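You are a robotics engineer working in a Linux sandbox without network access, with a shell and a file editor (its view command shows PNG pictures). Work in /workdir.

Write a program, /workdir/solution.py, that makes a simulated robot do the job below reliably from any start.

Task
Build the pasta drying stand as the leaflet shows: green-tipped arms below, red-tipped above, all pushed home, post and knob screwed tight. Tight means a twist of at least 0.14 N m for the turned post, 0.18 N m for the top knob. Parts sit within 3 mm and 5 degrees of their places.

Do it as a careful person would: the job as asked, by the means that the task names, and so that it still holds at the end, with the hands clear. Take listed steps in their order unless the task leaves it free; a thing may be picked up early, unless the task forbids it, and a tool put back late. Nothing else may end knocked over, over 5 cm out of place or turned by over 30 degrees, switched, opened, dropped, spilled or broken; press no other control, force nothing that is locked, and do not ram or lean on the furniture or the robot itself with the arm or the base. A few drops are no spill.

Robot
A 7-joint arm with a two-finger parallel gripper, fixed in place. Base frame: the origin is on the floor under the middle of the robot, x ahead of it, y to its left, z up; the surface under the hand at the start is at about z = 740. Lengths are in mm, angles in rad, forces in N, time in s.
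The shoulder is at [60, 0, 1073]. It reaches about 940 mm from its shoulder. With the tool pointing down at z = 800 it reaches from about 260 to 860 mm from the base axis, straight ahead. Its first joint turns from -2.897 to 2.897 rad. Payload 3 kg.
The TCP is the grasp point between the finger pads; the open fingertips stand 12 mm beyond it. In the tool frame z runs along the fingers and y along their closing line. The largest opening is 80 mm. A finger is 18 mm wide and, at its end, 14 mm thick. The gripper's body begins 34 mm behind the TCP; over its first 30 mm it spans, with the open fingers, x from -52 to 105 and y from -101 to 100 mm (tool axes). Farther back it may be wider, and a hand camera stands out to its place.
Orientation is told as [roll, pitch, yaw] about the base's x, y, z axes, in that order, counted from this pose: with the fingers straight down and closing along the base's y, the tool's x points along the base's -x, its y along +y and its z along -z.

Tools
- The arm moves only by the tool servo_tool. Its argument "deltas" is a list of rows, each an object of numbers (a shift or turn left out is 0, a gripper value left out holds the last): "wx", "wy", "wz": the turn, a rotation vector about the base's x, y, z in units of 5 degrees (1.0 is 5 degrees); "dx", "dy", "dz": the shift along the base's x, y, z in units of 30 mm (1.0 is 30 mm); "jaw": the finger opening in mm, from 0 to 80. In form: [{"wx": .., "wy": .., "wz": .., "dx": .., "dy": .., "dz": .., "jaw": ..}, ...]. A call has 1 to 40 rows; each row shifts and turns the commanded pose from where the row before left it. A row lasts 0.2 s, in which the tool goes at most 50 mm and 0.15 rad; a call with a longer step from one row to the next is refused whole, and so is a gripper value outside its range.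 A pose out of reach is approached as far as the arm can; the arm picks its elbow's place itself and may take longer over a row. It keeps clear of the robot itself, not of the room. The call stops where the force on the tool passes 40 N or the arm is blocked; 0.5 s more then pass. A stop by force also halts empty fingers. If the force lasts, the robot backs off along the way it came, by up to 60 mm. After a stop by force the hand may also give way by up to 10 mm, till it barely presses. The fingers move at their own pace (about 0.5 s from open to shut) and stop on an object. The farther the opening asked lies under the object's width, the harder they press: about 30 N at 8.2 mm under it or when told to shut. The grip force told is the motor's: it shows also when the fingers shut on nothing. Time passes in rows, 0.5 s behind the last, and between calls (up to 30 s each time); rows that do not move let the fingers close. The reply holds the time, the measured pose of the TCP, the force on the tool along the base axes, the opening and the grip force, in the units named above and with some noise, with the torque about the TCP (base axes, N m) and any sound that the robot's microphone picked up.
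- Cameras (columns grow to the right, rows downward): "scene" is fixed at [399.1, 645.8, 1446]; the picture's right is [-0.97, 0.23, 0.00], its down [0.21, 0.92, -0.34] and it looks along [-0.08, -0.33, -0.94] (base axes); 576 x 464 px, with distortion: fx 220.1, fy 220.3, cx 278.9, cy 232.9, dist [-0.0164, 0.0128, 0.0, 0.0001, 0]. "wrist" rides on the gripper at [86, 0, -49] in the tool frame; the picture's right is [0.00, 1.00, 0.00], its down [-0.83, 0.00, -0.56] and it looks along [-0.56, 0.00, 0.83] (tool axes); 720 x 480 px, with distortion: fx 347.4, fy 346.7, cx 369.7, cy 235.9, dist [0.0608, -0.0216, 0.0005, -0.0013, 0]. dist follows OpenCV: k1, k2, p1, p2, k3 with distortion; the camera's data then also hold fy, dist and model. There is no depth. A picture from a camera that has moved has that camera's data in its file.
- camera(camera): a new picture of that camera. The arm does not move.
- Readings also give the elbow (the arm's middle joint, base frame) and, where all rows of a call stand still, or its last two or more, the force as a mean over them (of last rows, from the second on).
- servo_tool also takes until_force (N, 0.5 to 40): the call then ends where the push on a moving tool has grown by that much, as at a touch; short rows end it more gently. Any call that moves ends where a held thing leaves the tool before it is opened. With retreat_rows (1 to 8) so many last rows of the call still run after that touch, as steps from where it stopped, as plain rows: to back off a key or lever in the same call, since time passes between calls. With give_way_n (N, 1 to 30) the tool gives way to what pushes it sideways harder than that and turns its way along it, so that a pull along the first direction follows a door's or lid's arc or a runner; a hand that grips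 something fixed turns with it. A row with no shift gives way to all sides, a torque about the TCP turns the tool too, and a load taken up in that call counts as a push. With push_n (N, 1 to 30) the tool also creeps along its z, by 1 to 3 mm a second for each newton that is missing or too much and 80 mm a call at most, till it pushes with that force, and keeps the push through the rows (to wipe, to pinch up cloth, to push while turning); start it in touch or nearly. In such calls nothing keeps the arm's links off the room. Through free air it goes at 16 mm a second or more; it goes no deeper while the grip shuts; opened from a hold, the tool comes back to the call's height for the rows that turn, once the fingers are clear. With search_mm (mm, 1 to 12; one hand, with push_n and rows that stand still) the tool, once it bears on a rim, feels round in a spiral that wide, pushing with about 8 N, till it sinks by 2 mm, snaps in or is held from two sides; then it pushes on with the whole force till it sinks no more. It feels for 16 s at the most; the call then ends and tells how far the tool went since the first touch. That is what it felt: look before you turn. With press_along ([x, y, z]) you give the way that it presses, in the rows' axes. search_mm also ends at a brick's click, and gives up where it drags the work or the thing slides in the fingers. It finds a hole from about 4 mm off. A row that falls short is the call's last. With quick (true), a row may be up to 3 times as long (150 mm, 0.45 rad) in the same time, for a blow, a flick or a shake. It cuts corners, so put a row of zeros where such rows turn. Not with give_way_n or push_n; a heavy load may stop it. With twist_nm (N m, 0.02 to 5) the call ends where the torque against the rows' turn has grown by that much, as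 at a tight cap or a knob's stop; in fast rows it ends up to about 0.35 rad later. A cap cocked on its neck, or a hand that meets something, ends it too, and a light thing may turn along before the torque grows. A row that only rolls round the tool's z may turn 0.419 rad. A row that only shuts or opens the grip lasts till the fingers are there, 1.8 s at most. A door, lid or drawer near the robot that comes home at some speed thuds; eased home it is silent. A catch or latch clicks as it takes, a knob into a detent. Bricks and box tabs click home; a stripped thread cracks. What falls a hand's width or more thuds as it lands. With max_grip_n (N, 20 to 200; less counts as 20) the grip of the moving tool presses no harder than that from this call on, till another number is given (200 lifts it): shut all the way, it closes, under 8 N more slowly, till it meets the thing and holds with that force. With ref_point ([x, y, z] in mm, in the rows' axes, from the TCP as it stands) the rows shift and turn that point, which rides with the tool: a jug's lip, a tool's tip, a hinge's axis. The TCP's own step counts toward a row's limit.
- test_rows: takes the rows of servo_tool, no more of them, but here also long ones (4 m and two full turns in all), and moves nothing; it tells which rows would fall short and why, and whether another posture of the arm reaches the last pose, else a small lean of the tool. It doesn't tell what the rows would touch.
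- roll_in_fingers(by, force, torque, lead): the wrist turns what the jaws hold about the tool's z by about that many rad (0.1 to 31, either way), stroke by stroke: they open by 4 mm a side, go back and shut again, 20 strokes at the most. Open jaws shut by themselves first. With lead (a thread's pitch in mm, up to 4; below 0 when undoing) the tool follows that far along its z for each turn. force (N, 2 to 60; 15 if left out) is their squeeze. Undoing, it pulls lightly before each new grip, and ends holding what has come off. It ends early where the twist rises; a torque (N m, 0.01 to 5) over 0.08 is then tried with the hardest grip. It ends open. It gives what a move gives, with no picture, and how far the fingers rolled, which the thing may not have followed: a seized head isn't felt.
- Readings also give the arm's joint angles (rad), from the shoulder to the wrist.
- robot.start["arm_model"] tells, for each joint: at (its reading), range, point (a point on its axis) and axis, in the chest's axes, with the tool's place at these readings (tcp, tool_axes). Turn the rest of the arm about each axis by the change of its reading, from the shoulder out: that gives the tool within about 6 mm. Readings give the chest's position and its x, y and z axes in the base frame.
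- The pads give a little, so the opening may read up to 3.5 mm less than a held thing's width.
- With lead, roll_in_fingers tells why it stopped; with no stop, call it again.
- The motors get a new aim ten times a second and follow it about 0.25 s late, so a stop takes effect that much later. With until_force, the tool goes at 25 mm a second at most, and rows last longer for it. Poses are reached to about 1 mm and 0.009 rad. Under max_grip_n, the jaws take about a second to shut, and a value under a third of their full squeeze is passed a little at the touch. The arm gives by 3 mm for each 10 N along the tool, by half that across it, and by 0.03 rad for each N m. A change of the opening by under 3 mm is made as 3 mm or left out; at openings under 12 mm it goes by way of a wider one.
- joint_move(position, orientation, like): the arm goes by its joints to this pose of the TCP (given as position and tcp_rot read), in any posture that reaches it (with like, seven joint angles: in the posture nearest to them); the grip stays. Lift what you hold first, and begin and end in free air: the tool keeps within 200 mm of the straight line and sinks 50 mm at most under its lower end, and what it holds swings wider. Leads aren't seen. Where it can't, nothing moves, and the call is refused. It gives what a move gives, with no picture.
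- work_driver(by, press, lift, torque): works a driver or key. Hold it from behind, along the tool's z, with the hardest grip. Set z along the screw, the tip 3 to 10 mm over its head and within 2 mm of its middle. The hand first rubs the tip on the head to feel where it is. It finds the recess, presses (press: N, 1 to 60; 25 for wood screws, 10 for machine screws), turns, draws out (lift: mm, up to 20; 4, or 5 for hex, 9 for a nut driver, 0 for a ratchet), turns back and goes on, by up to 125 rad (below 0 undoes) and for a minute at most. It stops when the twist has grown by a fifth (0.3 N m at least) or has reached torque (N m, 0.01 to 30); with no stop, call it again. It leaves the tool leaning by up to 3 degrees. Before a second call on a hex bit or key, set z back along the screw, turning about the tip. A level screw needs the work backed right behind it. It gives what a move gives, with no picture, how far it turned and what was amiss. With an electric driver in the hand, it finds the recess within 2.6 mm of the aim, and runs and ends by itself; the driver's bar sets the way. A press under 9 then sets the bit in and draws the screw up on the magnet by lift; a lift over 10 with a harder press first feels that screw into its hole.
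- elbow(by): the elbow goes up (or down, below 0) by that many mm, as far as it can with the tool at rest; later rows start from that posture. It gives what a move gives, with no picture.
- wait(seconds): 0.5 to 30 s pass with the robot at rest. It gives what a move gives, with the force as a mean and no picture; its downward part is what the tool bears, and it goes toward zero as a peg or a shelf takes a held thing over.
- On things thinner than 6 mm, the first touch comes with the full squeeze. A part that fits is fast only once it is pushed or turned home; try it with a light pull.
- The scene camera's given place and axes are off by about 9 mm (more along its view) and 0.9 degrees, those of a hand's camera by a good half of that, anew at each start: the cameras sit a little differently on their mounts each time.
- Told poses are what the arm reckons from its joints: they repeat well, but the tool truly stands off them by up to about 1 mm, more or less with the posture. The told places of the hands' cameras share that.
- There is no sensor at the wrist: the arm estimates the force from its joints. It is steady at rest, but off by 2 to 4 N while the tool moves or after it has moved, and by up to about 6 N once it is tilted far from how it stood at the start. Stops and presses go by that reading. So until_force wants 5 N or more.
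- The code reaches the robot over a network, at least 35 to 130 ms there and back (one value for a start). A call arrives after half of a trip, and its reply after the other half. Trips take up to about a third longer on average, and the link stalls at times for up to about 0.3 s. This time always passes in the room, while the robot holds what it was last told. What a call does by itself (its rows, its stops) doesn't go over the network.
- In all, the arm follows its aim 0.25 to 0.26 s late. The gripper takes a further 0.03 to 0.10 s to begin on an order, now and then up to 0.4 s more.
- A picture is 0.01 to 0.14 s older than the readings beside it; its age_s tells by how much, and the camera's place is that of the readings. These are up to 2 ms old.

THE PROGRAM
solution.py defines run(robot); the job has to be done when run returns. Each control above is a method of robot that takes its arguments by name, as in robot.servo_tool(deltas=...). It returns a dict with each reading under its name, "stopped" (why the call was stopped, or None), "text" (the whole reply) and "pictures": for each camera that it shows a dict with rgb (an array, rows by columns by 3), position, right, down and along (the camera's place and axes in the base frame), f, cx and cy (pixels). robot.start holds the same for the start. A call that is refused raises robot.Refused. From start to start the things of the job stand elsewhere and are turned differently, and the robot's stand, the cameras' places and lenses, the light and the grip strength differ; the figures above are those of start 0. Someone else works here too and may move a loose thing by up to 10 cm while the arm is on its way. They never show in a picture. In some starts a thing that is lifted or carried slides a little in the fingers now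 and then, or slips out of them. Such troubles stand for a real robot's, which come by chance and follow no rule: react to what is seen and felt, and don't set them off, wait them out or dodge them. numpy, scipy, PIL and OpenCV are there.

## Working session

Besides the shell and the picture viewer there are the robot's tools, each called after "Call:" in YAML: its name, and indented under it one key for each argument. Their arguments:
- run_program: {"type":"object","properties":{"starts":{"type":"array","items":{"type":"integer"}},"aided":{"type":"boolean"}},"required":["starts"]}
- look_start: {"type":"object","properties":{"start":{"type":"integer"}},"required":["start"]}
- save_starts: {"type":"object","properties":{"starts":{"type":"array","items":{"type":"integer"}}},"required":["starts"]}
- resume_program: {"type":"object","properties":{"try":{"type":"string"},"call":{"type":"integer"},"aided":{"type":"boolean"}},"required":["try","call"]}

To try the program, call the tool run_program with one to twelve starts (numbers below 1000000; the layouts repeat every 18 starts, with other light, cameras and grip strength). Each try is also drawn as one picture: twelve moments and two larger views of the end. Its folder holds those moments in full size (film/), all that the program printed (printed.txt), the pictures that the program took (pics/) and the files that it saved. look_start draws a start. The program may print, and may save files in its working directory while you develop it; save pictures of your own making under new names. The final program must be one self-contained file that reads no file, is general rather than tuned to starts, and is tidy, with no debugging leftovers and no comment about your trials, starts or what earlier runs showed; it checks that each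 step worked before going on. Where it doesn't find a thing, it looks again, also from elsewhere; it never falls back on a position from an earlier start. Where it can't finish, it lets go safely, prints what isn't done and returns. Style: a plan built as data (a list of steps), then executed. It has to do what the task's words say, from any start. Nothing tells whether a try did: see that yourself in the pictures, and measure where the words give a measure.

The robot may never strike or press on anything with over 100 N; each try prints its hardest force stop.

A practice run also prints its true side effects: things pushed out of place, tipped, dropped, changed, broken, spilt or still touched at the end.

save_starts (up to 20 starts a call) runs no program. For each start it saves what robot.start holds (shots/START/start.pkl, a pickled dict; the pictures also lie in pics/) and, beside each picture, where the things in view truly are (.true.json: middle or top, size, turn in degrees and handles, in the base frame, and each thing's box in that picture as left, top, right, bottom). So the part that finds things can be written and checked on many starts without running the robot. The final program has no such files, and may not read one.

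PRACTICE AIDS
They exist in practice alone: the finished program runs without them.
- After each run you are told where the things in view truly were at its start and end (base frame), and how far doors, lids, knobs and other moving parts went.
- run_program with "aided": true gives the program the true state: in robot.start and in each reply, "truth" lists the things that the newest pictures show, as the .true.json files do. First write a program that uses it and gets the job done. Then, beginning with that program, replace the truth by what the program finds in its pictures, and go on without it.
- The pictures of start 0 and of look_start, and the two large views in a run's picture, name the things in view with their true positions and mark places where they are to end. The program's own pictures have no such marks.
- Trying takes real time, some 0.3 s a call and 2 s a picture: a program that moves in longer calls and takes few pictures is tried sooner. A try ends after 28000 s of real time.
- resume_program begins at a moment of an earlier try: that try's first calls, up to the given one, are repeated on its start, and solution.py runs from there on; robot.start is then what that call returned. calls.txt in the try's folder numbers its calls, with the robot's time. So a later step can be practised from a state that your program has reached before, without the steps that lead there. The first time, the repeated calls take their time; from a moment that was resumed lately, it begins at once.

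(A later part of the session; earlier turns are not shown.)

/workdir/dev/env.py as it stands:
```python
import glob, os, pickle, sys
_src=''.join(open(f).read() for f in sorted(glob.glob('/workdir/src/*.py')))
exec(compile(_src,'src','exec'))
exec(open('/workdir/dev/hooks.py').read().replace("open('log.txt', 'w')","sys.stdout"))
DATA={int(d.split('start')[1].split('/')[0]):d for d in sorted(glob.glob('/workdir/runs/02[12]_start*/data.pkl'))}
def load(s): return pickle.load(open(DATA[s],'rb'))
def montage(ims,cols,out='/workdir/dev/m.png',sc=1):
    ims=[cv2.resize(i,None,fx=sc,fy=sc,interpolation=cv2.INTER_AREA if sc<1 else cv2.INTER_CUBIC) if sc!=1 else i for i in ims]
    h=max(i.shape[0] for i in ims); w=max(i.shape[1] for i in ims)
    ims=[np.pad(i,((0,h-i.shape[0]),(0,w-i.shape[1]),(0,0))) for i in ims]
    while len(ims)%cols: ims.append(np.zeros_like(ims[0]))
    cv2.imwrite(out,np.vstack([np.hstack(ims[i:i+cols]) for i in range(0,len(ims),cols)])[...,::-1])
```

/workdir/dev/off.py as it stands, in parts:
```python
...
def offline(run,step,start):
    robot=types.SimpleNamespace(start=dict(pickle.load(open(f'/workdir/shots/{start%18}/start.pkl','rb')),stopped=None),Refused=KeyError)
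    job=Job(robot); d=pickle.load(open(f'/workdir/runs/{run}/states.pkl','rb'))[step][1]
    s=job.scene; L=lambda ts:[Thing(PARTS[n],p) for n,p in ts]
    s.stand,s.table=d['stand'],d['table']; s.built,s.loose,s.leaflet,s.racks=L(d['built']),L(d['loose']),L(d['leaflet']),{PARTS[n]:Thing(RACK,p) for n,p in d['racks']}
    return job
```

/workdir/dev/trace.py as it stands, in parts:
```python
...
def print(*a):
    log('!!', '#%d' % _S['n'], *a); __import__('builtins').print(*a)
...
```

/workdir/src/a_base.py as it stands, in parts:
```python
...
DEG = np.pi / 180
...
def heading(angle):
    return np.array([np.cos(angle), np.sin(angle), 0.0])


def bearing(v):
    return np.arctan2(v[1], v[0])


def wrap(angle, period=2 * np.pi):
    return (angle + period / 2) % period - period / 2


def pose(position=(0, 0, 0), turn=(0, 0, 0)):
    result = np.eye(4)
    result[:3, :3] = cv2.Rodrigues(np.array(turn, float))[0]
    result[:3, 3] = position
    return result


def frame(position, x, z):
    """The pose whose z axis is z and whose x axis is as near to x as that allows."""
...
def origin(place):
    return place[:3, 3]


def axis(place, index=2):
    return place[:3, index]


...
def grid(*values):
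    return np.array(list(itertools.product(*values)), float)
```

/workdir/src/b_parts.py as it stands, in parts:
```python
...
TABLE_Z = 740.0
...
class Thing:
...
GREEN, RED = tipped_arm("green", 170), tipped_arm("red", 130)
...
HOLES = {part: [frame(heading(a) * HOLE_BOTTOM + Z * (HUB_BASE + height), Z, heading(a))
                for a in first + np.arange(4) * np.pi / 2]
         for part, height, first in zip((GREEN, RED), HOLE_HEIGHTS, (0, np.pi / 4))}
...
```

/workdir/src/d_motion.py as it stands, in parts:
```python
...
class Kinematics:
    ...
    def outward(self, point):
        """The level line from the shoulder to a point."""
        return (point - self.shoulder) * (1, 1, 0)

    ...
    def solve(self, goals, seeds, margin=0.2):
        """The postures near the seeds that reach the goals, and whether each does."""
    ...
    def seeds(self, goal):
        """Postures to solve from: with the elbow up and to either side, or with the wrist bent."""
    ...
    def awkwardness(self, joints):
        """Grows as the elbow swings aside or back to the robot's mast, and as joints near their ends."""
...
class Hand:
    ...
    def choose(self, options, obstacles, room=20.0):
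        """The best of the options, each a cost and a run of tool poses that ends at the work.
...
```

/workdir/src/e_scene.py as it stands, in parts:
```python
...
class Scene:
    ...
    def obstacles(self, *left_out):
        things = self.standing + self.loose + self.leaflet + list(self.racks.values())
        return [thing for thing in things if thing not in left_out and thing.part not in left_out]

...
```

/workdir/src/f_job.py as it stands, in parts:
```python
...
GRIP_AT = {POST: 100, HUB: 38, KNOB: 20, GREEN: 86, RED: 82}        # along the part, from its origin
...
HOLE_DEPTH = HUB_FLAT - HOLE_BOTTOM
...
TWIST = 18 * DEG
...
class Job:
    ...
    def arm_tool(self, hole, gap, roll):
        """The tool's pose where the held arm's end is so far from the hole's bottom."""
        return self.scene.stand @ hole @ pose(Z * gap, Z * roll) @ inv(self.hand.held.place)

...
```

```bash
cd /workdir; grep -n '^==' runs/046_start305/log.txt | tail -7; awk '/== make room/{f=1} f' runs/046_start305/log.txt | grep -vE "hold #|foot #" | cut -c1-210 | head -80
```

```text
55:== tighten the knob #203 t 577.2
61:== make room round the stand #242 t 626.5
65:== push green-tipped arm 1 home #265 t 659.8
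76:== push green-tipped arm 2 home #302 t 717.0
97:== push green-tipped arm 3 home #368 t 819.7
108:== push green-tipped arm 4 home #397 t 869.4
119:== push red-tipped arm 1 home #429 t 920.9
== make room round the stand #242 t 626.5
   stand 3 {'br': 0.99, 'wo': 0.96, 'da': 0.88} [308.4, 408.8] unseen
   inspect [4.1, 4.1, 4.7] foot None post-foot 0 knob-post 0 hub None
== push green-tipped arm 1 home #265 t 659.8
   hover #267 green [-86.0, 0.0, 0.0] lean [0.0, 0.0, -1.0] open 26 cost 0
   locate #268 green {'wo': 0.98, 'gr': 0.99} moved [-0.0, 0.6, 0.0] unseen
   arm_gap 9.6
   stand 1 {'wo': 0.98, 'gr': 0.93} [308.5, 408.7] unseen
   gauge #302 {'wo': 0.98, 'gr': 0.99} gap -0.7 unseen true gap None z 0 foot None post-foot 0 knob-post 0 hub None
== push green-tipped arm 2 home #302 t 717.0
   hover #304 green [-86.0, -0.0, 0.0] lean [0.0, 0.0, -1.0] open 26 cost 0
   locate #305 green {'wo': 0.98, 'gr': 1.0} moved [-0.1, 0.2, 0.0] unseen
     #317 joint_move {} p [369.8, 506.5, 1055.6] F [7.6, -5.8, 2.3] T [0.52, 0.67, 0.12] gap 0.0 [] the held thing left the tool; the comman ['heard: thud']
!! #317 Setback in 'push green-tipped arm 2 home': the green-tipped arm slipped out of the fingers
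   sweep [(47, 0.64), (79, 0.47), (16, 0.43)]
   stand 3 {'wo': 0.95, 'gr': 0.89} [308.3, 409.0] unseen
   inspect [4.2, 4.3, 4.6] foot None post-foot 0 knob-post 0 hub None
   examine #336 green {'wo': 0.96, 'gr': 0.86} [402.2, 606.3, 746.0] unseen
   survey: foot en; gree en; gree en; gree en; red- en; red- en; red- en; red- en leaflet [540.0, 587.0, 740.0] 37.0 true None
   hover #337 green [-86.0, -0.0, 7.0] lean [0.0, 0.0, -1.0] open 26 cost 15
   locate #338 green {'wo': 0.99, 'gr': 1.0} moved [0.7, 0.2, 0.0] unseen
   arm_gap 10.6
   stand 1 {'wo': 0.98, 'gr': 0.98} [308.4, 408.0] unseen
   gauge #368 {'wo': 0.97, 'gr': 0.99} gap -0.3 unseen true gap None z 0 foot None post-foot 0 knob-post 0 hub None
== push green-tipped arm 3 home #368 t 819.7
   hover #369 green [-86.0, 0.0, 0.0] lean [0.0, 0.0, -1.0] open 26 cost 0
   locate #370 green {'wo': 0.98, 'gr': 0.99} moved [1.0, 0.4, 0.0] unseen
   arm_gap 10.8
   stand 1 {'wo': 0.94, 'gr': 0.77} [308.9, 408.4] unseen
   gauge #397 {'wo': 0.97, 'gr': 1.0} gap -1.0 unseen true gap None z 0 foot None post-foot 0 knob-post 0 hub None
== push green-tipped arm 4 home #397 t 869.4
   hover #398 green [-86.0, -0.0, 0.0] lean [0.0, 0.0, -1.0] open 26 cost 0
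   locate #399 green {'wo': 0.99, 'gr': 0.99} moved [0.8, 0.9, 0.0] unseen
   arm_gap 10.7
   stand 1 {'wo': 0.64, 'gr': 0.72} [308.3, 407.8] unseen
   gauge #429 {'wo': 0.97, 'gr': 1.0} gap -0.3 unseen true gap None z 0 foot None post-foot 0 knob-post 0 hub None
== push red-tipped arm 1 home #429 t 920.9
   hover #431 red-t [-82.0, -0.0, 0.0] lean [0.0, 0.0, -1.0] open 26 cost 0
   locate #432 red-t {'re': 0.98, 'wo': 0.96} moved [1.0, 0.5, 0.0] unseen
!! #440 Setback in 'push red-tipped arm 1 home': the place is out of reach
   sweep [(67, 0.49), (99, 0.39), (36, 0.53), (4, 0.38)]
   stand 3 {'wo': 0.92, 'gr': 0.66} [308.1, 408.3] unseen
   inspect [4.4, 4.9, 4.7] foot None post-foot 0 knob-post 0 hub None
   survey: foot en; red- en; red- en; red- en leaflet [540.0, 587.0, 740.0] 37.0 true None
!! #455 Setback in 'push red-tipped arm 1 home': the place is out of reach
     #459 servo_tool {'until_force': 8} p [565.1, 259.1, 766.2] F [-0.7, 0.0, 1.2] T [0.03, -0.09, 0.13] gap 10.5 [] stopped in row 6: the force on the tool  []
   laid #461 [553.2, 247.2, 765.8]
   sweep [(59, 0.61), (90, 0.39), (27, 0.5), (-4, 0.35)]
   stand 3 {'wo': 0.88, 'gr': 0.69} [308.4, 408.2] unseen
   inspect [3.9, 4.2, 4.1] foot None post-foot 0 knob-post 0 hub None
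   survey: foot en; red- en; red- en; red- en; red- en leaflet [540.0, 587.0, 740.0] 37.0 true None
   hover #478 red-t [-82.0, 0.0, 0.0] lean [0.0, 0.0, -1.0] open 26 cost 0
   locate #479 red-t {'re': 0.99, 'wo': 0.95} moved [1.2, 0.3, 0.0] unseen
!! #488 Setback in 'push red-tipped arm 1 home': the place is out of reach
     #491 servo_tool {'until_force': 8} p [565.5, 258.3, 763.7] F [-1.2, -0.2, 0.1] T [0.04, -0.13, 0.0] gap 10.8 [] stopped in row 6: the force on the tool  []
   laid #493 [553.4, 246.3, 763.9]
   sweep [(47, 0.63), (79, 0.46), (16, 0.43)]
   stand 3 {'wo': 0.88, 'gr': 0.69} [308.2, 408.2] unseen
   inspect [4.0, 4.0, 4.3] foot None post-foot 0 knob-post 0 hub None
   survey: foot en; red- en; red- en; red- en; red- en leaflet [540.0, 587.0, 740.0] 37.0 true None
   hover #508 red-t [-77.0, 0.0, 0.0] lean [0.0, 0.0, -1.0] open 26 cost 1
   locate #509 red-t {'re': 0.95, 'wo': 0.95} moved [0.8, 0.0, 0.0] unseen
!! #522 Setback in 'push red-tipped arm 1 home': the place is out of reach
     #525 servo_tool {'until_force': 8} p [562.0, 254.5, 763.3] F [-1.6, 1.4, -0.9] T [0.02, -0.25, 0.03] gap 10.8 [] stopped in row 6: the force on the tool  []
   laid #527 [553.5, 246.2, 763.9]
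   sweep [(67, 0.54), (99, 0.4), (36, 0.54), (4, 0.4)]
   stand 3 {'wo': 0.88, 'gr': 0.69} [308.3, 408.2] unseen
   inspect [3.8, 3.9, 4.2] foot None post-foot 0 knob-post 0 hub None
   survey: foot en; red- en; red- en; red- en; red- en leaflet [540.0, 587.0, 740.0] 37.0 true None
   hover #544 red-t [-82.0, 0.0, 0.0] lean [0.0, 0.0, -1.0] open 26 cost 1
   locate #545 red-t {'re': 0.99, 'wo': 0.96} moved [0.7, 0.4, 0.0] unseen
!! #558 Setback in 'push red-tipped arm 1 home': the place is out of reach
     #561 servo_tool {'until_force': 8} p [566.4, 259.2, 764.8] F [-2.0, 0.3, -0.8] T [-0.01, -0.26, 0.06] gap 10.8 [] stopped in row 6: the force on the tool  []
   laid #563 [554.1, 247.2, 764.4]
   sweep [(59, 0.61), (90, 0.39), (27, 0.5), (-4, 0.35)]
   stand 3 {'wo': 0.85, 'gr': 0.69} [308.4, 408.0] unseen
   inspect [3.8, 4.0, 4.1] foot None post-foot 0 knob-post 0 hub None
   survey: foot en; red- en; red- en; red- en; red- en leaflet [540.0, 587.0, 740.0] 37.0 true None
   hover #580 red-t [-77.0, -0.0, 0.0] lean [0.0, 0.0, -1.0] open 26 cost 1
   locate #581 red-t {'re': 0.97, 'wo': 0.96} moved [1.0, 0.5, 0.0] unseen
```

View /workdir/runs/046_start305/film.png

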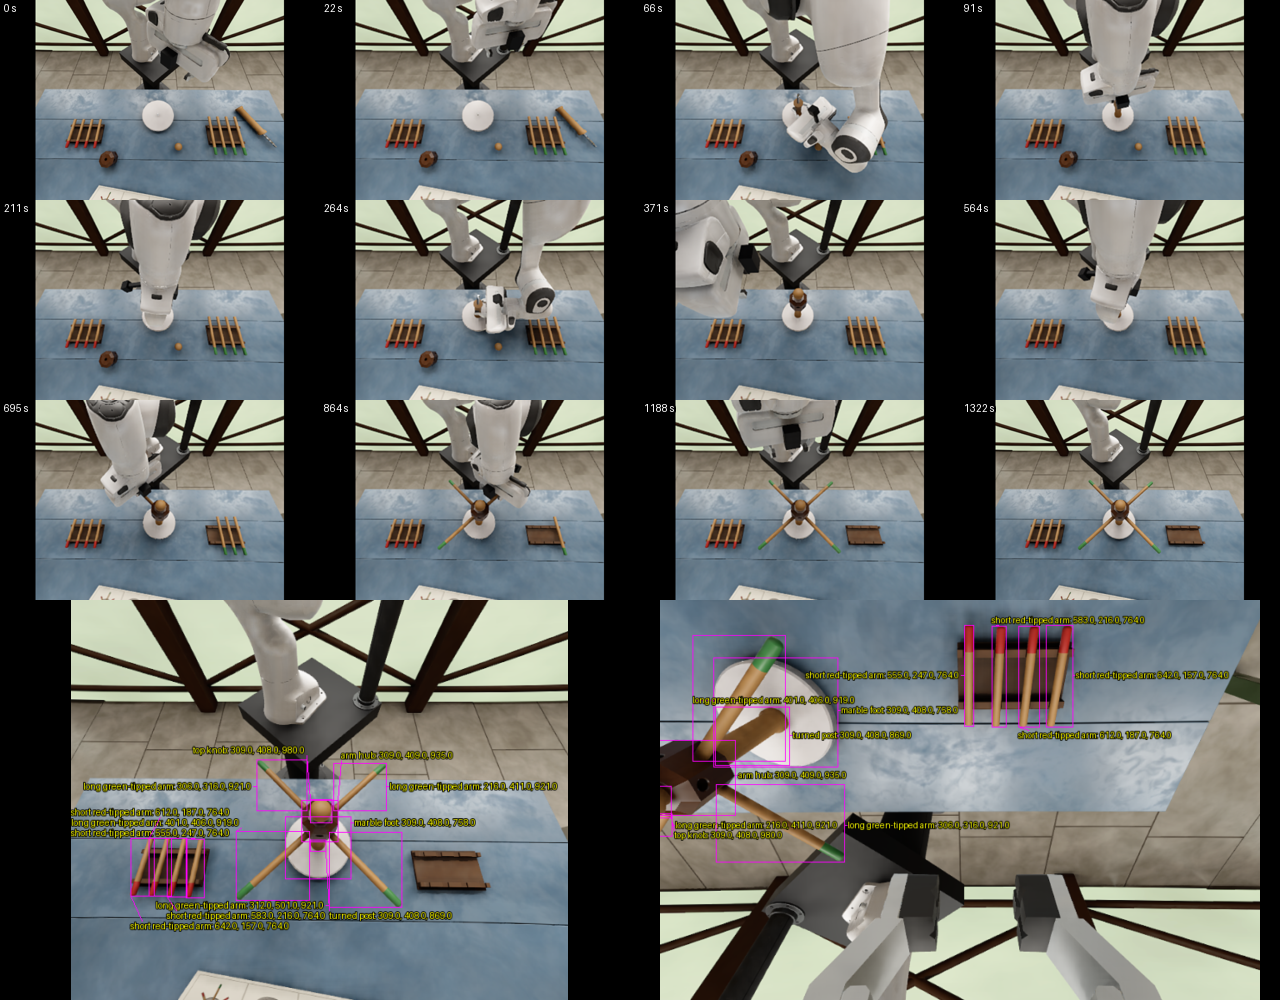

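```bash
cd /workdir && cat dev/off.py dev/dry.py; ls shots | tr '\n' ' '
```

```text
exec(open('/workdir/dev/vw.py').read())
import types
def offline(run,step,start):
    robot=types.SimpleNamespace(start=dict(pickle.load(open(f'/workdir/shots/{start%18}/start.pkl','rb')),stopped=None),Refused=KeyError)
    job=Job(robot); d=pickle.load(open(f'/workdir/runs/{run}/states.pkl','rb'))[step][1]
    s=job.scene; L=lambda ts:[Thing(PARTS[n],p) for n,p in ts]
    s.stand,s.table=d['stand'],d['table']; s.built,s.loose,s.leaflet,s.racks=L(d['built']),L(d['loose']),L(d['leaflet']),{PARTS[n]:Thing(RACK,p) for n,p in d['racks']}
    return job
"""kinematic dry run: python dev/dry.py seed layouts..."""
exec(open('/workdir/dev/vw.py').read())
import json, time, types, traceback
class Fake:
    class Refused(Exception): pass
    def __init__(s,lay):
        s.start=dict(pickle.load(open(f'/workdir/shots/{lay}/start.pkl','rb')),stopped=None); s.k=Kinematics(s.start); s.q=np.array(s.start['joint angles']); s.gap=80; s.notes=[]; s.n=0
        s.T=s.k.forward(s.q[None])[0][0]
    def reply(s):
        s.n+=1
        with warnings.catch_warnings():
            warnings.simplefilter('ignore'); r=Rotation.from_matrix(s.T[:3,:3]@HAND_DOWN).as_euler('xyz')
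        return {'position':origin(s.T).copy(),'tcp_rot':r,'joint angles':s.q,'wrist_force':[0,0,0],'ft_torque':[0,0,0],'finger_gap':s.gap,'stopped':None,'text':''}
    def servo_tool(s,deltas,**k):
        bad=0
        for d in deltas:
            s.T=pose(np.array([d['dx'],d['dy'],d['dz']])*30)@about(origin(s.T),np.array([d['wx'],d['wy'],d['wz']])*5*DEG)@s.T
            q,ok=s.k.solve([s.T],s.q[None],0.02); s.q=q[0]; bad+=not ok[0]
            if 'jaw' in d: s.gap=d['jaw']
        if bad: s.notes.append('short@%s:%s'%(s.step[:22],traceback.extract_stack()[-4].name))
        return s.reply()
    def joint_move(s,position,orientation,like): s.q=np.array(like); s.T=s.k.forward(s.q[None])[0][0]; return s.reply()
def state_of(lay):
    for f in sorted(glob.glob('/workdir/runs/*/states.pkl'),reverse=True):
        if int(f.split('start')[1].split('/')[0])%18==lay:
            d=pickle.load(open(f,'rb')).get("stand the post on the foot's stud")
            if d and len(d[1]['loose'])==11: return d[1]
Eyes.look=lambda s: None
Hand.check_hold=lambda s: None
Hand.roll=lambda s,**k:(40,'x')
def _feel(s,by,**k):
    if by[2]==-60 and s.held:
        b=part_balls(s.held.moved(s.aim)); by=-Z*min((b[:,2]-(b[:,3] if s.held.moved(s.aim).lying else 0)).min()-TABLE_Z,60)
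    s.shift(by); return False
Hand.feel=_feel
Scene.foot_shift=lambda s,v,limit=0: np.zeros(3)
Scene.check_hold=lambda s,v: 0
Scene.locate=lambda s,t: np.eye(4)
Scene.seen_hold=lambda s,v,l=0: s.hand.held.place
Scene.fit_stand=lambda s,v,r: None
def _inspect(s,reach=0): [s.look_at(apply(s.stand,Z*FOOT_TOP),yaw,310,110 if s.hand.held else 0) for yaw in (-80,0,80)]
Scene.inspect=_inspect; Scene.confirm_top=lambda s:(s.inspect(),0)[1]
Eyes.fit=lambda s,*a,**k: Fit(np.eye(4),{'a':1},1)
def _close(s,w,squeeze=0): s.hand.set_jaw(w)
Job.close_on=_close
Job.lower=lambda s,goal,rim: s.hand.go(goal@inv(s.hand.held.place))
Job.arm_gap=lambda s,h: 10
def _wring(s,part,point): s.hand.go(about(point,-Z*STROKE)@s.hand.aim); return 1
Job.wring=_wring
def dry(lay,rng,jitter):
    d=state_of(lay)
    if d is None: return print(lay,'no state')
    r=Fake(lay); job=Job(r); sc=job.scene; L=lambda ts:[Thing(PARTS[n],p) for n,p in ts]
    sc.stand,sc.table,sc.loose,sc.leaflet=d['stand'],d['table'],L(d['loose']),L(d['leaflet']); foot=Thing(FOOT,sc.stand)
    for part in (GREEN,RED):
        f=[t for t in sc.loose if t.part is part]
        sc.racks[part]=Thing(RACK,frame(np.mean([t.middle for t in f],axis=0)*(1,1,0)+Z*TABLE_Z,axis(f[0].place),Z))
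    if jitter: 
        thing=[t for t in sc.loose if t.part in SEAT][rng.integers(3)]
        for _ in range(50):
            new=thing.moved(pose(heading(rng.uniform(0,7))*rng.uniform(30,100))@about(thing.middle,Z*rng.uniform(-.4,.4)))
            if min(o.distance(part_balls(new)[:,:3]).min() for o in sc.obstacles(thing))>new.part.width/2+15: thing.place=new.place; break
    def survey():
        if not job.hand.held: job.hand.set_jaw(80)
        job.hand.travel(job.hand.choose([(0,[frame(origin(sc.stand)*(1,1,0)+Z*1180,-job.hand.kinematics.outward(origin(sc.stand)),-Z)])],sc.obstacles())[1],sc.obstacles()); sc.inspect()
    job.survey=survey
    t0=time.time()
    for step in PLAN:
        r.step=step.name
        for attempt in range(3):
            try:
                if attempt: survey()
                step.action(job,*step.arguments); break
            except Setback as e: r.notes.append('%s: %s (%s)'%(step.name[:26],e,'>'.join(f.name for f in traceback.extract_tb(e.__traceback__)[1:-1])))
        else: r.notes.append('FAILED'); break
    print(lay,'%.0fs'%(time.time()-t0),'moved %.0f'%norm(origin(sc.stand)-origin(foot.place)),'; '.join(dict.fromkeys(r.notes)),flush=True)
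if __name__=='__main__':
    seed=int(sys.argv[1])
    for lay in [int(a) for a in sys.argv[2:]] or range(18): dry(lay,np.random.default_rng(seed*100+lay),seed)
0 1 10 11 12 13 14 15 16 17 18 19 2 20 21 22 23 24 25 26 27 28 29 3 4 5 6 7 8 9 
```

```bash
cd /workdir && cat dev/vw.py | head -30; cat > dev/t_reach.py <<'EOF'
exec(open('/workdir/dev/off.py').read())
job=offline('046_start305','push red-tipped arm 1 home',305)
hand,scene=job.hand,job.scene; k=hand.kinematics
print('shoulder',k.shoulder,'low',k.low,'high',k.high)
m=pickle.load(open('/workdir/runs/046_start305/model.pkl','rb')); print(np.round(m['point'][0]),np.round(m['range'],2).tolist())
out=k.outward(origin(scene.stand)); print('reach',norm(out),bearing(out)/DEG)
hand.held=Thing(RED,frame((-82,0,0),-Z,X))
for hole in HOLES[RED]+HOLES[GREEN]:
    rel=wrap(bearing(axis(scene.stand@hole))-bearing(out))/DEG
    res=[]
    for roll in np.array([0,-8,8,-16,16])*DEG:
        strokes=grid((HOLE_DEPTH,0),(-TWIST,TWIST))
        run=[pose(Z*25)@job.arm_tool(hole,HOLE_DEPTH+15,roll)]+[job.arm_tool(hole,g,roll+t) for g,t in strokes]
        try: i,q=hand.choose([(0,run)],scene.obstacles(GREEN)); res.append(np.round(q,1).tolist())
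        except NoRoom as e: res.append(str(e)[-8:])
    print(round(rel),res)
EOF
timeout 200 python3 dev/t_reach.py
```

```text
exec(open('/workdir/dev/env.py').read())
PARTS={p.name:p for p in (FOOT,POST,HUB,KNOB,GREEN,RED,LEAFLET,RACK)}
class views:
    def __init__(s,run): s.D={d['n']:d for d in pickle.load(open(glob.glob(f'/workdir/runs/{run}/views.pkl')[0],'rb'))}; s.log=open(glob.glob(f'/workdir/runs/{run}/log.txt')[0]).read()
    def __iter__(s): return iter(s.D)
    def tagged(s,tag): return sorted({int(n) for n in re.findall(r'(?:%s) #(\d+)'%tag,s.log)}&set(s.D))
    def __getitem__(s,n):
        d=s.D[n]
        eyes=Eyes.__new__(Eyes); eyes.balance=d.get('balance',np.ones(3,np.float32)); eyes.mount=d['mount']; pic=dict(d['pic'],rgb=cv2.imdecode(d['pic']['rgb'],1))
        held=d['held'] and Thing(PARTS[d['held'][0]],d['held'][1])
        v=View(pic,eyes,d['tool'],[Thing(fingers(d['gap']),d['tool'])]+([held.moved(d['tool'])] if held else []))
        v.d=d; v.held=held; v.standing=[Thing(PARTS[n],d['stand']@p) for n,p in d['built']]; return v
def scene_of(v):
    sc=Scene.__new__(Scene); sc.eyes=v.eyes; sc.built=[Thing(PARTS[a],p) for a,p in v.d['built']]; sc.stand=v.d['stand'].copy(); return sc
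def draw(view,things,im=None,col=(255,255,0),sc=1):
    im=cv2.resize(view.rgb.astype(np.uint8),None,fx=sc,fy=sc,interpolation=cv2.INTER_CUBIC) if im is None else im
    bodies=[(t,p) for t in things+[h for h in view.hand_things if h.part not in [t.part for t in things]] for p in t.part.pieces]
    for t in things:
        for p in t.part.pieces:
            P,n=view.outline(t,p,bodies)
            if len(P):
                for u in view.project(P): cv2.circle(im,tuple(int(round((x+.5)*sc-.5)) for x in u),0,col)
    return im
shoulder [  60.2    0.1 1073.2] low [-2.86 -1.73 -2.86  0.1  -2.86 -0.58 -3.65] high [2.86 1.73 2.86 3.04 2.86 3.12 2.08]
[60.  0.  0.] [[-2.86, 2.86], [-1.73, 1.73], [-2.86, 2.86], [0.1, 3.04], [-2.86, 2.86], [-0.58, 3.12], [-3.65, 2.08]]
reach 477.280314824909 58.676950683259875
-16 [[0.9, 0.3, 0.0, 2.0, -0.0, 0.9, -2.9], [1.0, 0.3, 0.0, 2.0, -0.2, 0.9, -2.8], [0.8, 0.3, 0.1, 2.0, 0.1, 0.8, -3.0], [1.0, 0.3, -0.0, 1.9, -0.3, 1.0, -2.7], [-0.0, 0.4, 1.0, 2.0, -0.1, 0.8, -2.9]]
74 ['of reach', 'of reach', 'of reach', [-0.2, 1.3, 1.7, 2.3, -1.6, 1.5, -3.3], [2.3, 0.4, -1.1, 2.0, 0.5, 1.2, 1.7]]
164 [[1.2, -0.4, -0.1, 2.8, -0.1, 0.8, 0.4], [1.1, -0.5, -0.1, 2.8, 0.2, 0.7, 0.2], [1.2, -0.4, -0.1, 2.8, -0.2, 0.8, 0.6], [0.8, -0.5, 0.2, 2.8, 0.5, 0.8, -0.1], [1.3, -0.4, -0.0, 2.7, -0.3, 0.9, 0.7]]
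-106 [[0.8, -0.1, -0.0, 2.5, -0.0, 0.8, -1.6], [0.8, -0.0, -0.0, 2.4, -0.0, 0.9, -1.6], [0.9, -0.2, -0.1, 2.6, -0.0, 0.6, -1.5], [0.8, 0.0, -0.0, 2.3, 0.0, 1.1, -1.6], [1.8, -0.4, -1.1, 2.6, -0.7, 0.5, -1.1]]
-61 [[0.8, 0.2, 0.0, 2.2, -0.0, 0.8, -2.3], [0.8, 0.2, 0.0, 2.1, -0.1, 0.9, -2.2], [0.8, 0.1, 0.0, 2.3, 0.1, 0.6, -2.4], [0.9, 0.3, 0.0, 2.0, -0.2, 1.1, -2.1], [0.7, 0.1, 0.1, 2.3, 0.4, 0.5, -2.6]]
29 [[0.2, 0.5, 1.0, 2.0, -0.5, 0.9, -3.2], [0.3, 0.4, 0.9, 2.1, -0.6, 0.9, -3.1], [0.1, 0.6, 1.0, 2.0, -0.4, 1.0, -3.3], [0.3, 0.4, 0.9, 2.1, -0.8, 0.9, -3.0], [0.1, 0.7, 1.1, 1.9, -0.4, 1.0, -3.3]]
119 [[1.3, -0.1, 0.0, 2.6, 0.0, 0.7, 1.3], [1.4, -0.2, -0.1, 2.7, 0.0, 0.5, 1.3], [1.3, -0.1, 0.0, 2.5, -0.0, 0.9, 1.4], [0.5, -0.3, 0.9, 2.7, 0.7, 0.4, 0.8], [1.3, -0.0, 0.0, 2.4, -0.1, 1.0, 1.4]]
-151 [[1.1, -0.3, -0.3, 2.8, -0.1, 0.7, -0.6], [1.0, -0.3, -0.2, 2.7, 0.1, 0.8, -0.8], [1.2, -0.4, -0.3, 2.8, -0.4, 0.6, -0.4], [0.9, -0.2, -0.1, 2.6, 0.2, 0.9, -0.9], [1.5, -0.4, -0.6, 2.8, -0.8, 0.7, -0.0]]
```

```bash
cd /workdir && cat > dev/t_reach2.py <<'EOF'
exec(open('/workdir/dev/off.py').read())
job=offline('046_start305','push red-tipped arm 1 home',305)
hand,scene=job.hand,job.scene; k=hand.kinematics
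scene.built=scene.built[:4]; scene.loose=[]; scene.leaflet=[]; scene.racks={}
rels=np.arange(20,101,5)
print('             ',' '.join('%3d'%r for r in rels))
for rollset in ((0,-8,8),(0,-8,8,-16,16,-24,24)):
  print(rollset)
  for part in (GREEN,RED):
    hand.held=Thing(part,frame((-GRIP_AT[part],0,0),-Z,X))
    for reach in (440,475,520,560,600):
        row=[]
        for rel in rels:
            hole=HOLES[part][0]
            scene.stand=pose(k.shoulder*(1,1,0)+heading(0.8)*reach+Z*TABLE_Z,Z*(0.8+rel*DEG-bearing(axis(hole))))
            strokes=grid((HOLE_DEPTH,0),(-TWIST,TWIST)); rolls=np.array(rollset)*DEG
            options=[(abs(roll)*20,[pose(Z*25)@job.arm_tool(hole,HOLE_DEPTH+15,roll)]+[job.arm_tool(hole,g,roll+t) for g,t in strokes]) for roll in rolls]
            try: i,q=hand.choose(options,scene.obstacles()); row.append('%2d%s'%(abs(rollset[i]),'-' if q[6]<0 else '+'))
            except NoRoom as e: row.append('  .')
        print(part.name[:5].ljust(6),reach,'  ',' '.join(row),flush=True)
EOF
timeout 500 python3 dev/t_reach2.py
```

```text
               20  25  30  35  40  45  50  55  60  65  70  75  80  85  90  95 100
(0, -8, 8)
green  440     0-  0-  0-  0-  0-  0-  0-  0-  0-  0+  0+  8+  0+  0+  0+  0+  0+
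green  475     0-  0-  0-  0-  0-  0-  0-  0-  0+  0+  0+  0+  0+  0+  0+  0+  0+
green  520     0-  0-  0-  0-  0-  0-  0-  0+  0+  0+  0+  0+  0+  0+  0+  0+  0+
green  560     0-  0-  0-  0-  0-  0-  0-  0+  0+  0+  0+  0+  0+  0+  0+  0+  0+
green  600     0-  0-  0-  0-  0-  0-  0+  0+  0+  0+  0+  0+  0+  0+  0+  0+  0+
red-t  440     0-  0-  0-  0-  0-  0-  0-  0-  0-  0-  0-  8+  0+  0+  0+  0+  0+
red-t  475     0-  0-  0-  0-  0-  0-  0-  0-  0-  0+  0+  0+  0+  0+  0+  0+  0+
red-t  520     0-  0-  0-  0-  0-  0-  0-  0-  0+  0+  0+  0+  0+  0+  0+  0+  0+
red-t  560     0-  0-  0-  0-  0-  0-  0-  0+  0+  0+  0+  0+  0+  0+  0+  0+  0+
red-t  600     0-  0-  0-  0-  0-  0-  0+  0+  0+  0+  0+  0+  0+  0+  0+  0+  0+
(0, -8, 8, -16, 16, -24, 24)
green  440     0-  0-  0-  0-  0-  0-  0-  0-  0-  0+  0+  8+  0+  0+  0+  0+  0+
green  475     0-  0-  0-  0-  0-  0-  0-  0-  0+  0+  0+  0+  0+  0+  0+  0+  0+
green  520     0-  0-  0-  0-  0-  0-  0-  0+  0+  0+  0+  0+  0+  0+  0+  0+  0+
green  560     0-  0-  0-  0-  0-  0-  0-  0+  0+  0+  0+  0+  0+  0+  0+  0+  0+
green  600     0-  0-  0-  0-  0-  0-  0+  0+  0+  0+  0+  0+  0+  0+  0+  0+  0+
red-t  440     0-  0-  0-  0-  0-  0-  0-  0-  0-  0-  0-  8+  0+  0+  0+  0+  0+
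red-t  475     0-  0-  0-  0-  0-  0-  0-  0-  0-  0+  0+  0+  0+  0+  0+  0+  0+
red-t  520     0-  0-  0-  0-  0-  0-  0-  0-  0+  0+  0+  0+  0+  0+  0+  0+  0+
red-t  560     0-  0-  0-  0-  0-  0-  0-  0+  0+  0+  0+  0+  0+  0+  0+  0+  0+
red-t  600     0-  0-  0-  0-  0-  0-  0+  0+  0+  0+  0+  0+  0+  0+  0+  0+  0+
```

```bash
cd /workdir && cat > dev/t_reach3.py <<'EOF'
exec(open('/workdir/dev/off.py').read())
job=offline('046_start305','push red-tipped arm 1 home',305)
hand,scene=job.hand,job.scene; k=hand.kinematics
hand.held=Thing(RED,frame((-82,0,0),-Z,X)); hole=HOLES[RED][1]
strokes=grid((HOLE_DEPTH,0),(-TWIST,TWIST))
for roll in (0,-8*DEG,8*DEG):
    run=[pose(Z*25)@job.arm_tool(hole,HOLE_DEPTH+15,roll)]+[job.arm_tool(hole,g,roll+t) for g,t in strokes]
    q=np.array(k.seeds(run[-1])); print('roll',round(roll/DEG),'seeds',np.round(q[:,[0,2,6]],1).tolist())
    for stage in reversed(range(5)):
        q,ok=k.solve([run[stage]]*len(q),q)
        print('  ',stage,[(np.round(a,1).tolist(),int(b)) for a,b in zip(q,ok)][:4])
        q=q[ok]
        if not len(q): break
EOF
timeout 200 python3 dev/t_reach3.py
```

```text
roll 0 seeds [[1.2, 0.0, 2.0], [1.2, 0.0, -4.3], [2.4, -1.2, 2.0], [2.4, -1.2, -4.3], [-0.0, 1.2, 2.0], [-0.0, 1.2, -4.3]]
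   4 [([1.3, 0.2, -0.1, 2.1, 0.2, 1.1, 1.9], 1), ([-0.1, 1.5, 1.7, 2.0, -1.2, 1.8, -3.4], 0), ([2.2, 0.4, -1.1, 2.1, 0.5, 1.2, 1.6], 1), ([-0.1, 1.5, 1.7, 2.0, -1.2, 1.8, -3.4], 0)]
   3 [([2.7, 0.2, -1.4, 2.5, 0.3, 0.3, 1.9], 0), ([2.7, 0.2, -1.4, 2.5, 0.3, 0.3, 1.9], 0), ([2.7, 0.2, -1.4, 2.5, 0.3, 0.3, 1.9], 0)]
roll -8 seeds [[1.2, 0.0, 2.0], [1.2, 0.0, -4.3], [2.4, -1.2, 2.0], [2.4, -1.2, -4.3], [-0.0, 1.2, 2.0], [-0.0, 1.2, -4.3]]
   4 [([1.6, 0.2, -0.5, 2.2, 0.2, 1.0, 1.9], 1), ([-0.1, 1.5, 1.7, 2.1, -1.3, 1.7, -3.4], 0), ([2.3, 0.3, -1.1, 2.2, 0.4, 1.0, 1.7], 1), ([2.7, -1.3, -1.4, 2.4, -1.2, 1.5, -3.4], 0)]
   3 [([2.7, 0.3, -1.4, 2.6, 0.3, 0.1, 1.9], 0), ([2.7, 0.3, -1.4, 2.6, 0.3, 0.1, 1.9], 0), ([2.7, 0.3, -1.4, 2.6, 0.3, 0.1, 1.9], 0)]
roll 8 seeds [[1.2, 0.0, 2.0], [1.2, 0.0, -4.3], [2.4, -1.2, 2.0], [2.4, -1.2, -4.3], [-0.0, 1.2, 2.0], [-0.0, 1.2, -4.3]]
   4 [([1.1, 0.3, 0.0, 2.0, 0.2, 1.3, 1.9], 1), ([-0.0, 1.5, 1.7, 1.9, -1.1, 1.9, -3.4], 0), ([2.1, 0.5, -1.0, 2.0, 0.6, 1.4, 1.6], 1), ([-0.0, 1.5, 1.7, 1.9, -1.1, 1.9, -3.4], 0)]
   3 [([2.7, 0.2, -1.4, 2.5, 0.2, 0.5, 1.9], 0), ([2.7, 0.2, -1.4, 2.5, 0.2, 0.5, 1.9], 0), ([2.7, 0.2, -1.4, 2.5, 0.2, 0.5, 1.9], 0)]
```

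```bash
cd /workdir && cat > dev/t_reach2.py <<'EOF'
exec(open('/workdir/dev/off.py').read())
job=offline('046_start305','push red-tipped arm 1 home',305)
hand,scene=job.hand,job.scene; k=hand.kinematics
core=scene.built[:4]; greens=scene.built[4:]; scene.loose=[]; scene.leaflet=[]; scene.racks={}
rels=np.arange(25,96,5)
print('                ',' '.join('%4d'%r for r in rels))
rollset=(0,-8,8)
for bear in [int(a) for a in sys.argv[1:]]:
  for part in (GREEN,RED):
    scene.built=core+(greens if part is RED else [])
    hand.held=Thing(part,frame((-GRIP_AT[part],0,0),-Z,X))
    for reach in (475,530,600):
        row=[]
        for rel in rels:
            hole=HOLES[part][0]
            scene.stand=pose(k.shoulder*(1,1,0)+heading(bear*DEG)*reach+Z*TABLE_Z,Z*((bear+rel)*DEG-bearing(axis(hole))))
            strokes=grid((HOLE_DEPTH,0),(-TWIST,TWIST)); rolls=np.array(rollset)*DEG
            options=[(abs(roll)*20,[pose(Z*25)@job.arm_tool(hole,HOLE_DEPTH+15,roll)]+[job.arm_tool(hole,g,roll+t) for g,t in strokes]) for roll in rolls]
            try: i,q=hand.choose(options,scene.obstacles()); row.append('%3.0f%s'%(k.awkwardness(q[None])[0],'-' if q[6]<0 else '+'))
            except NoRoom as e: row.append('   .')
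        print('%3d'%bear,part.name[:5].ljust(6),reach,' ',' '.join(row),flush=True)
EOF
(timeout 500 python3 dev/t_reach2.py 0 20 45 > /tmp/a.txt &  timeout 500 python3 dev/t_reach2.py 60 75 90 > /tmp/b.txt; wait); cat /tmp/a.txt; tail -n +2 /tmp/b.txt
python3 - <<'EOF'
import glob,pickle,numpy as np
seen={}
for f in sorted(glob.glob('/workdir/runs/0[34]*/states.pkl')):
    d=pickle.load(open(f,'rb')); a=d.get('slide the hub onto the pin'); b=d.get('push green-tipped arm 1 home')
    if a and b:
        pa,pb=a[1]['stand'][:2,3]-(60,0),b[1]['stand'][:2,3]-(60,0)
        seen[int(f.split('start')[1].split('/')[0])%18]='%3.0f/%3.0f -> %3.0f/%3.0f'%(np.degrees(np.arctan2(pa[1],pa[0])),np.hypot(*pa),np.degrees(np.arctan2(pb[1],pb[0])),np.hypot(*pb))
for k in sorted(seen): print(k,seen[k])
EOF
```

```text
                   25   30   35   40   45   50   55   60   65   70   75   80   85   90   95
  0 green  475     2-   3-   3-   4-   4-   6+   5+   5+   5+   4+   4+   3+   3+   3+   2+
  0 green  530     2-   3-   3-   4-   4-   6+   5+   5+   4+   4+   3+   3+   2+   2+   1+
  0 green  600     2-   3-   3-   4-   4-   6+   5+   5+   4+   3+   3+   2+   2+   2+   1+
  0 red-t  475     2-   3-   3-   4-   4-   6+   6+   5+   5+   4+   4+   3+   3+   2+   1+
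  0 red-t  530     2-   3-   3-   4-   4-   6+   5+   5+   4+   4+   3+   3+   2+   2+   1+
  0 red-t  600     2-   3-   3-   4-   4-   6+   5+   5+   4+   4+   3+   2+   2+   2+   1+
 20 green  475     2-   3-   3-   4-   4-   6+   5+   5+   5+   4+   4+   3+   3+   3+   2+
 20 green  530     2-   3-   3-   4-   4-   6+   5+   5+   4+   4+   3+   3+   2+   2+   1+
 20 green  600     2-   3-   3-   4-   4-   6+   5+   5+   4+   3+   3+   2+   2+   2+   1+
 20 red-t  475     2-   3-   3-   4-   4-   6+   6+   5+   5+   4+   4+   3+   3+   2+   1+
 20 red-t  530     2-   3-   3-   4-   4-   6+   5+   5+   4+   4+   3+   3+   2+   2+   1+
 20 red-t  600     2-   3-   3-   4-   4-   6+   5+   5+   4+   4+   3+   2+   2+   2+   1+
 45 green  475     2-   3-   3-   4-   4-   5-   5-   5+   5+   4+   4+   3+   3+   3+   2+
 45 green  530     2-   3-   3-   4-   4-   5-   5+   5+   4+   4+   3+   3+   2+   2+   1+
 45 green  600     2-   3-   3-   4-   4-   6+   5+   5+   4+   3+   3+   2+   2+   2+   1+
 45 red-t  475     2-   3-   3-   4-   4-   5-   5-   5+   5+   4+   4+   3+   3+   2+   1+
 45 red-t  530     2-   3-   3-   4-   4-   5-   5+   5+   4+   4+   3+   3+   2+   2+   1+
 45 red-t  600     2-   3-   3-   4-   4-   6+   5+   5+   4+   4+   3+   2+   2+   2+   1+
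 60 green  475     2-   3-   3-   4-   4-   5-   5-   6-   6-   5+   5+   5+   3+   3+   2+
 60 green  530     2-   3-   3-   4-   4-   5-   5-   6-   4+   4+   3+   3+   2+   2+   1+
 60 green  600     2-   3-   3-   4-   4-   5-   5+   5+   4+   4+   3+   3+   2+   2+   1+
 60 red-t  475     2-   3-   3-   4-   4-   5-   5-   6-   6-   7-    .   3+   3+   2+   1+
 60 red-t  530     2-   3-   3-   4-   4-   5-   5-   6-   4+   4+   3+   3+   2+   2+   1+
 60 red-t  600     2-   3-   3-   4-   4-   5-   7-   5+   4+   4+   3+   2+   2+   2+   1+
 75 green  475     2-   3-   3-   4-   4-   5-   5-   6-   6-   8-    .    .   4+   3+   2+
 75 green  530     2-   3-   3-   4-   4-   5-   5-   6-   6-   4+   4+   3+   2+   2+   1+
 75 green  600     2-   3-   3-   4-   4-   5-   7-   6+   6+   4+   3+   3+   2+   2+   1+
 75 red-t  475     2-   3-   3-   4-   4-   5-   5-   6-   6-   7-    .   3+   3+   2+   1+
 75 red-t  530     2-   3-   3-   4-   4-   5-   5-   6-   8-   8+   5+   3+   2+   2+   1+
 75 red-t  600     2-   3-   3-   4-   4-   5-   7-   8+   6+   4+   3+   3+   2+   2+   1+
 90 green  475     2-   3-   3-   4-   4-   5-   5-   6-   6-   8-    .    .   4+   3+   2+
 90 green  530     2-   3-   3-   4-   4-   5-   5-   6-   6-  10+   7+   4+   3+   2+   1+
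 90 green  600     2-   3-   3-   4-   4-   5-   7-  12+  10+   8+   7+   4+   2+   2+   1+
 90 red-t  475     2-   3-   3-   4-   4-   5-   5-   6-   6-   7-    .   5+   3+   2+   1+
 90 red-t  530     2-   3-   3-   4-   4-   5-   5-   6-   8-    .    .   5+   4+   2+   1+
 90 red-t  600     2-   3-   3-   4-   4-   5-   7-  13+  13+  10+   7+   4+   2+   2+   1+
0  65/565 ->  67/565
1  72/597 ->  71/569
2  51/648 ->  66/592
3  72/581 ->  72/563
4  68/478 ->  70/481
5  72/579 ->  72/579
6  66/557 ->  73/577
7  70/438 ->  75/487
8  40/510 ->  40/510
9  60/532 ->  60/532
10  54/448 ->  57/481
11  68/522 ->  68/521
12  56/381 ->  65/479
13  65/600 ->  71/595
14  58/385 ->  65/483
15  61/600 ->  71/596
16  15/419 ->  21/474
17  59/442 ->  59/478
```

```bash
cd /workdir && python3 - <<'EOF'
import glob,pickle,numpy as np
rows=[]
for f in sorted(glob.glob('/workdir/runs/0[34]*/states.pkl')):
    if int(f.split('/')[3][:3])<37: continue
    d=pickle.load(open(f,'rb')); out=[]
    for n in ('set the knob on the pin','make room round the stand','push green-tipped arm 1 home','push red-tipped arm 1 home','check that the post and the knob are still tight'):
        if n in d:
            S=d[n][1]['stand']; p=S[:2,3]-(60,0); out.append((np.degrees(np.arctan2(S[1,0],S[0,0])-np.arctan2(p[1],p[0])))%90)
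    if len(out)>3: rows.append((round(out[2]%45),f.split('/')[3],np.round(out).astype(int).tolist(),round(np.hypot(*p))))
for r in sorted(rows): print(*r[1:])
EOF
```

```text
039_start110 [74, 75, 58, 58, 55] 592
038_start7 [29, 20, 14, 14, 13] 461
039_start104 [75, 73, 63, 63, 61] 455
040_start122 [76, 75, 63, 63, 63] 475
046_start300 [76, 74, 63, 64, 61] 478
046_start303 [75, 74, 63, 63, 60] 597
037_start12 [74, 74, 65, 64, 63] 457
040_start120 [75, 74, 65, 65, 65] 482
040_start114 [31, 28, 21, 23, 22] 578
046_start301 [30, 28, 21, 22, 21] 594
046_start302 [75, 74, 67, 66, 67] 481
041_start211 [29, 32, 23, 25, 25] 598
046_start304 [77, 75, 69, 68, 69] 474
040_start115 [31, 31, 25, 26, 25] 486
040_start118 [75, 74, 71, 72, 70] 481
039_start111 [30, 26, 27, 27, 28] 566
040_start112 [30, 29, 27, 27, 26] 485
039_start108 [31, 30, 28, 28, 28] 564
040_start117 [74, 73, 73, 72, 72] 531
041_start206 [75, 73, 73, 72, 70] 510
037_start1 [76, 74, 74, 74, 74] 567
038_start9 [30, 29, 29, 28, 27] 532
039_start107 [30, 29, 29, 28, 28] 440
041_start203 [30, 30, 30, 31, 31] 579
046_start305 [30, 30, 30, 29] 477
040_start116 [30, 31, 31, 30, 30] 509
041_start199 [75, 73, 76, 75] 570
039_start113 [35, 34, 34, 34, 34] 587
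```

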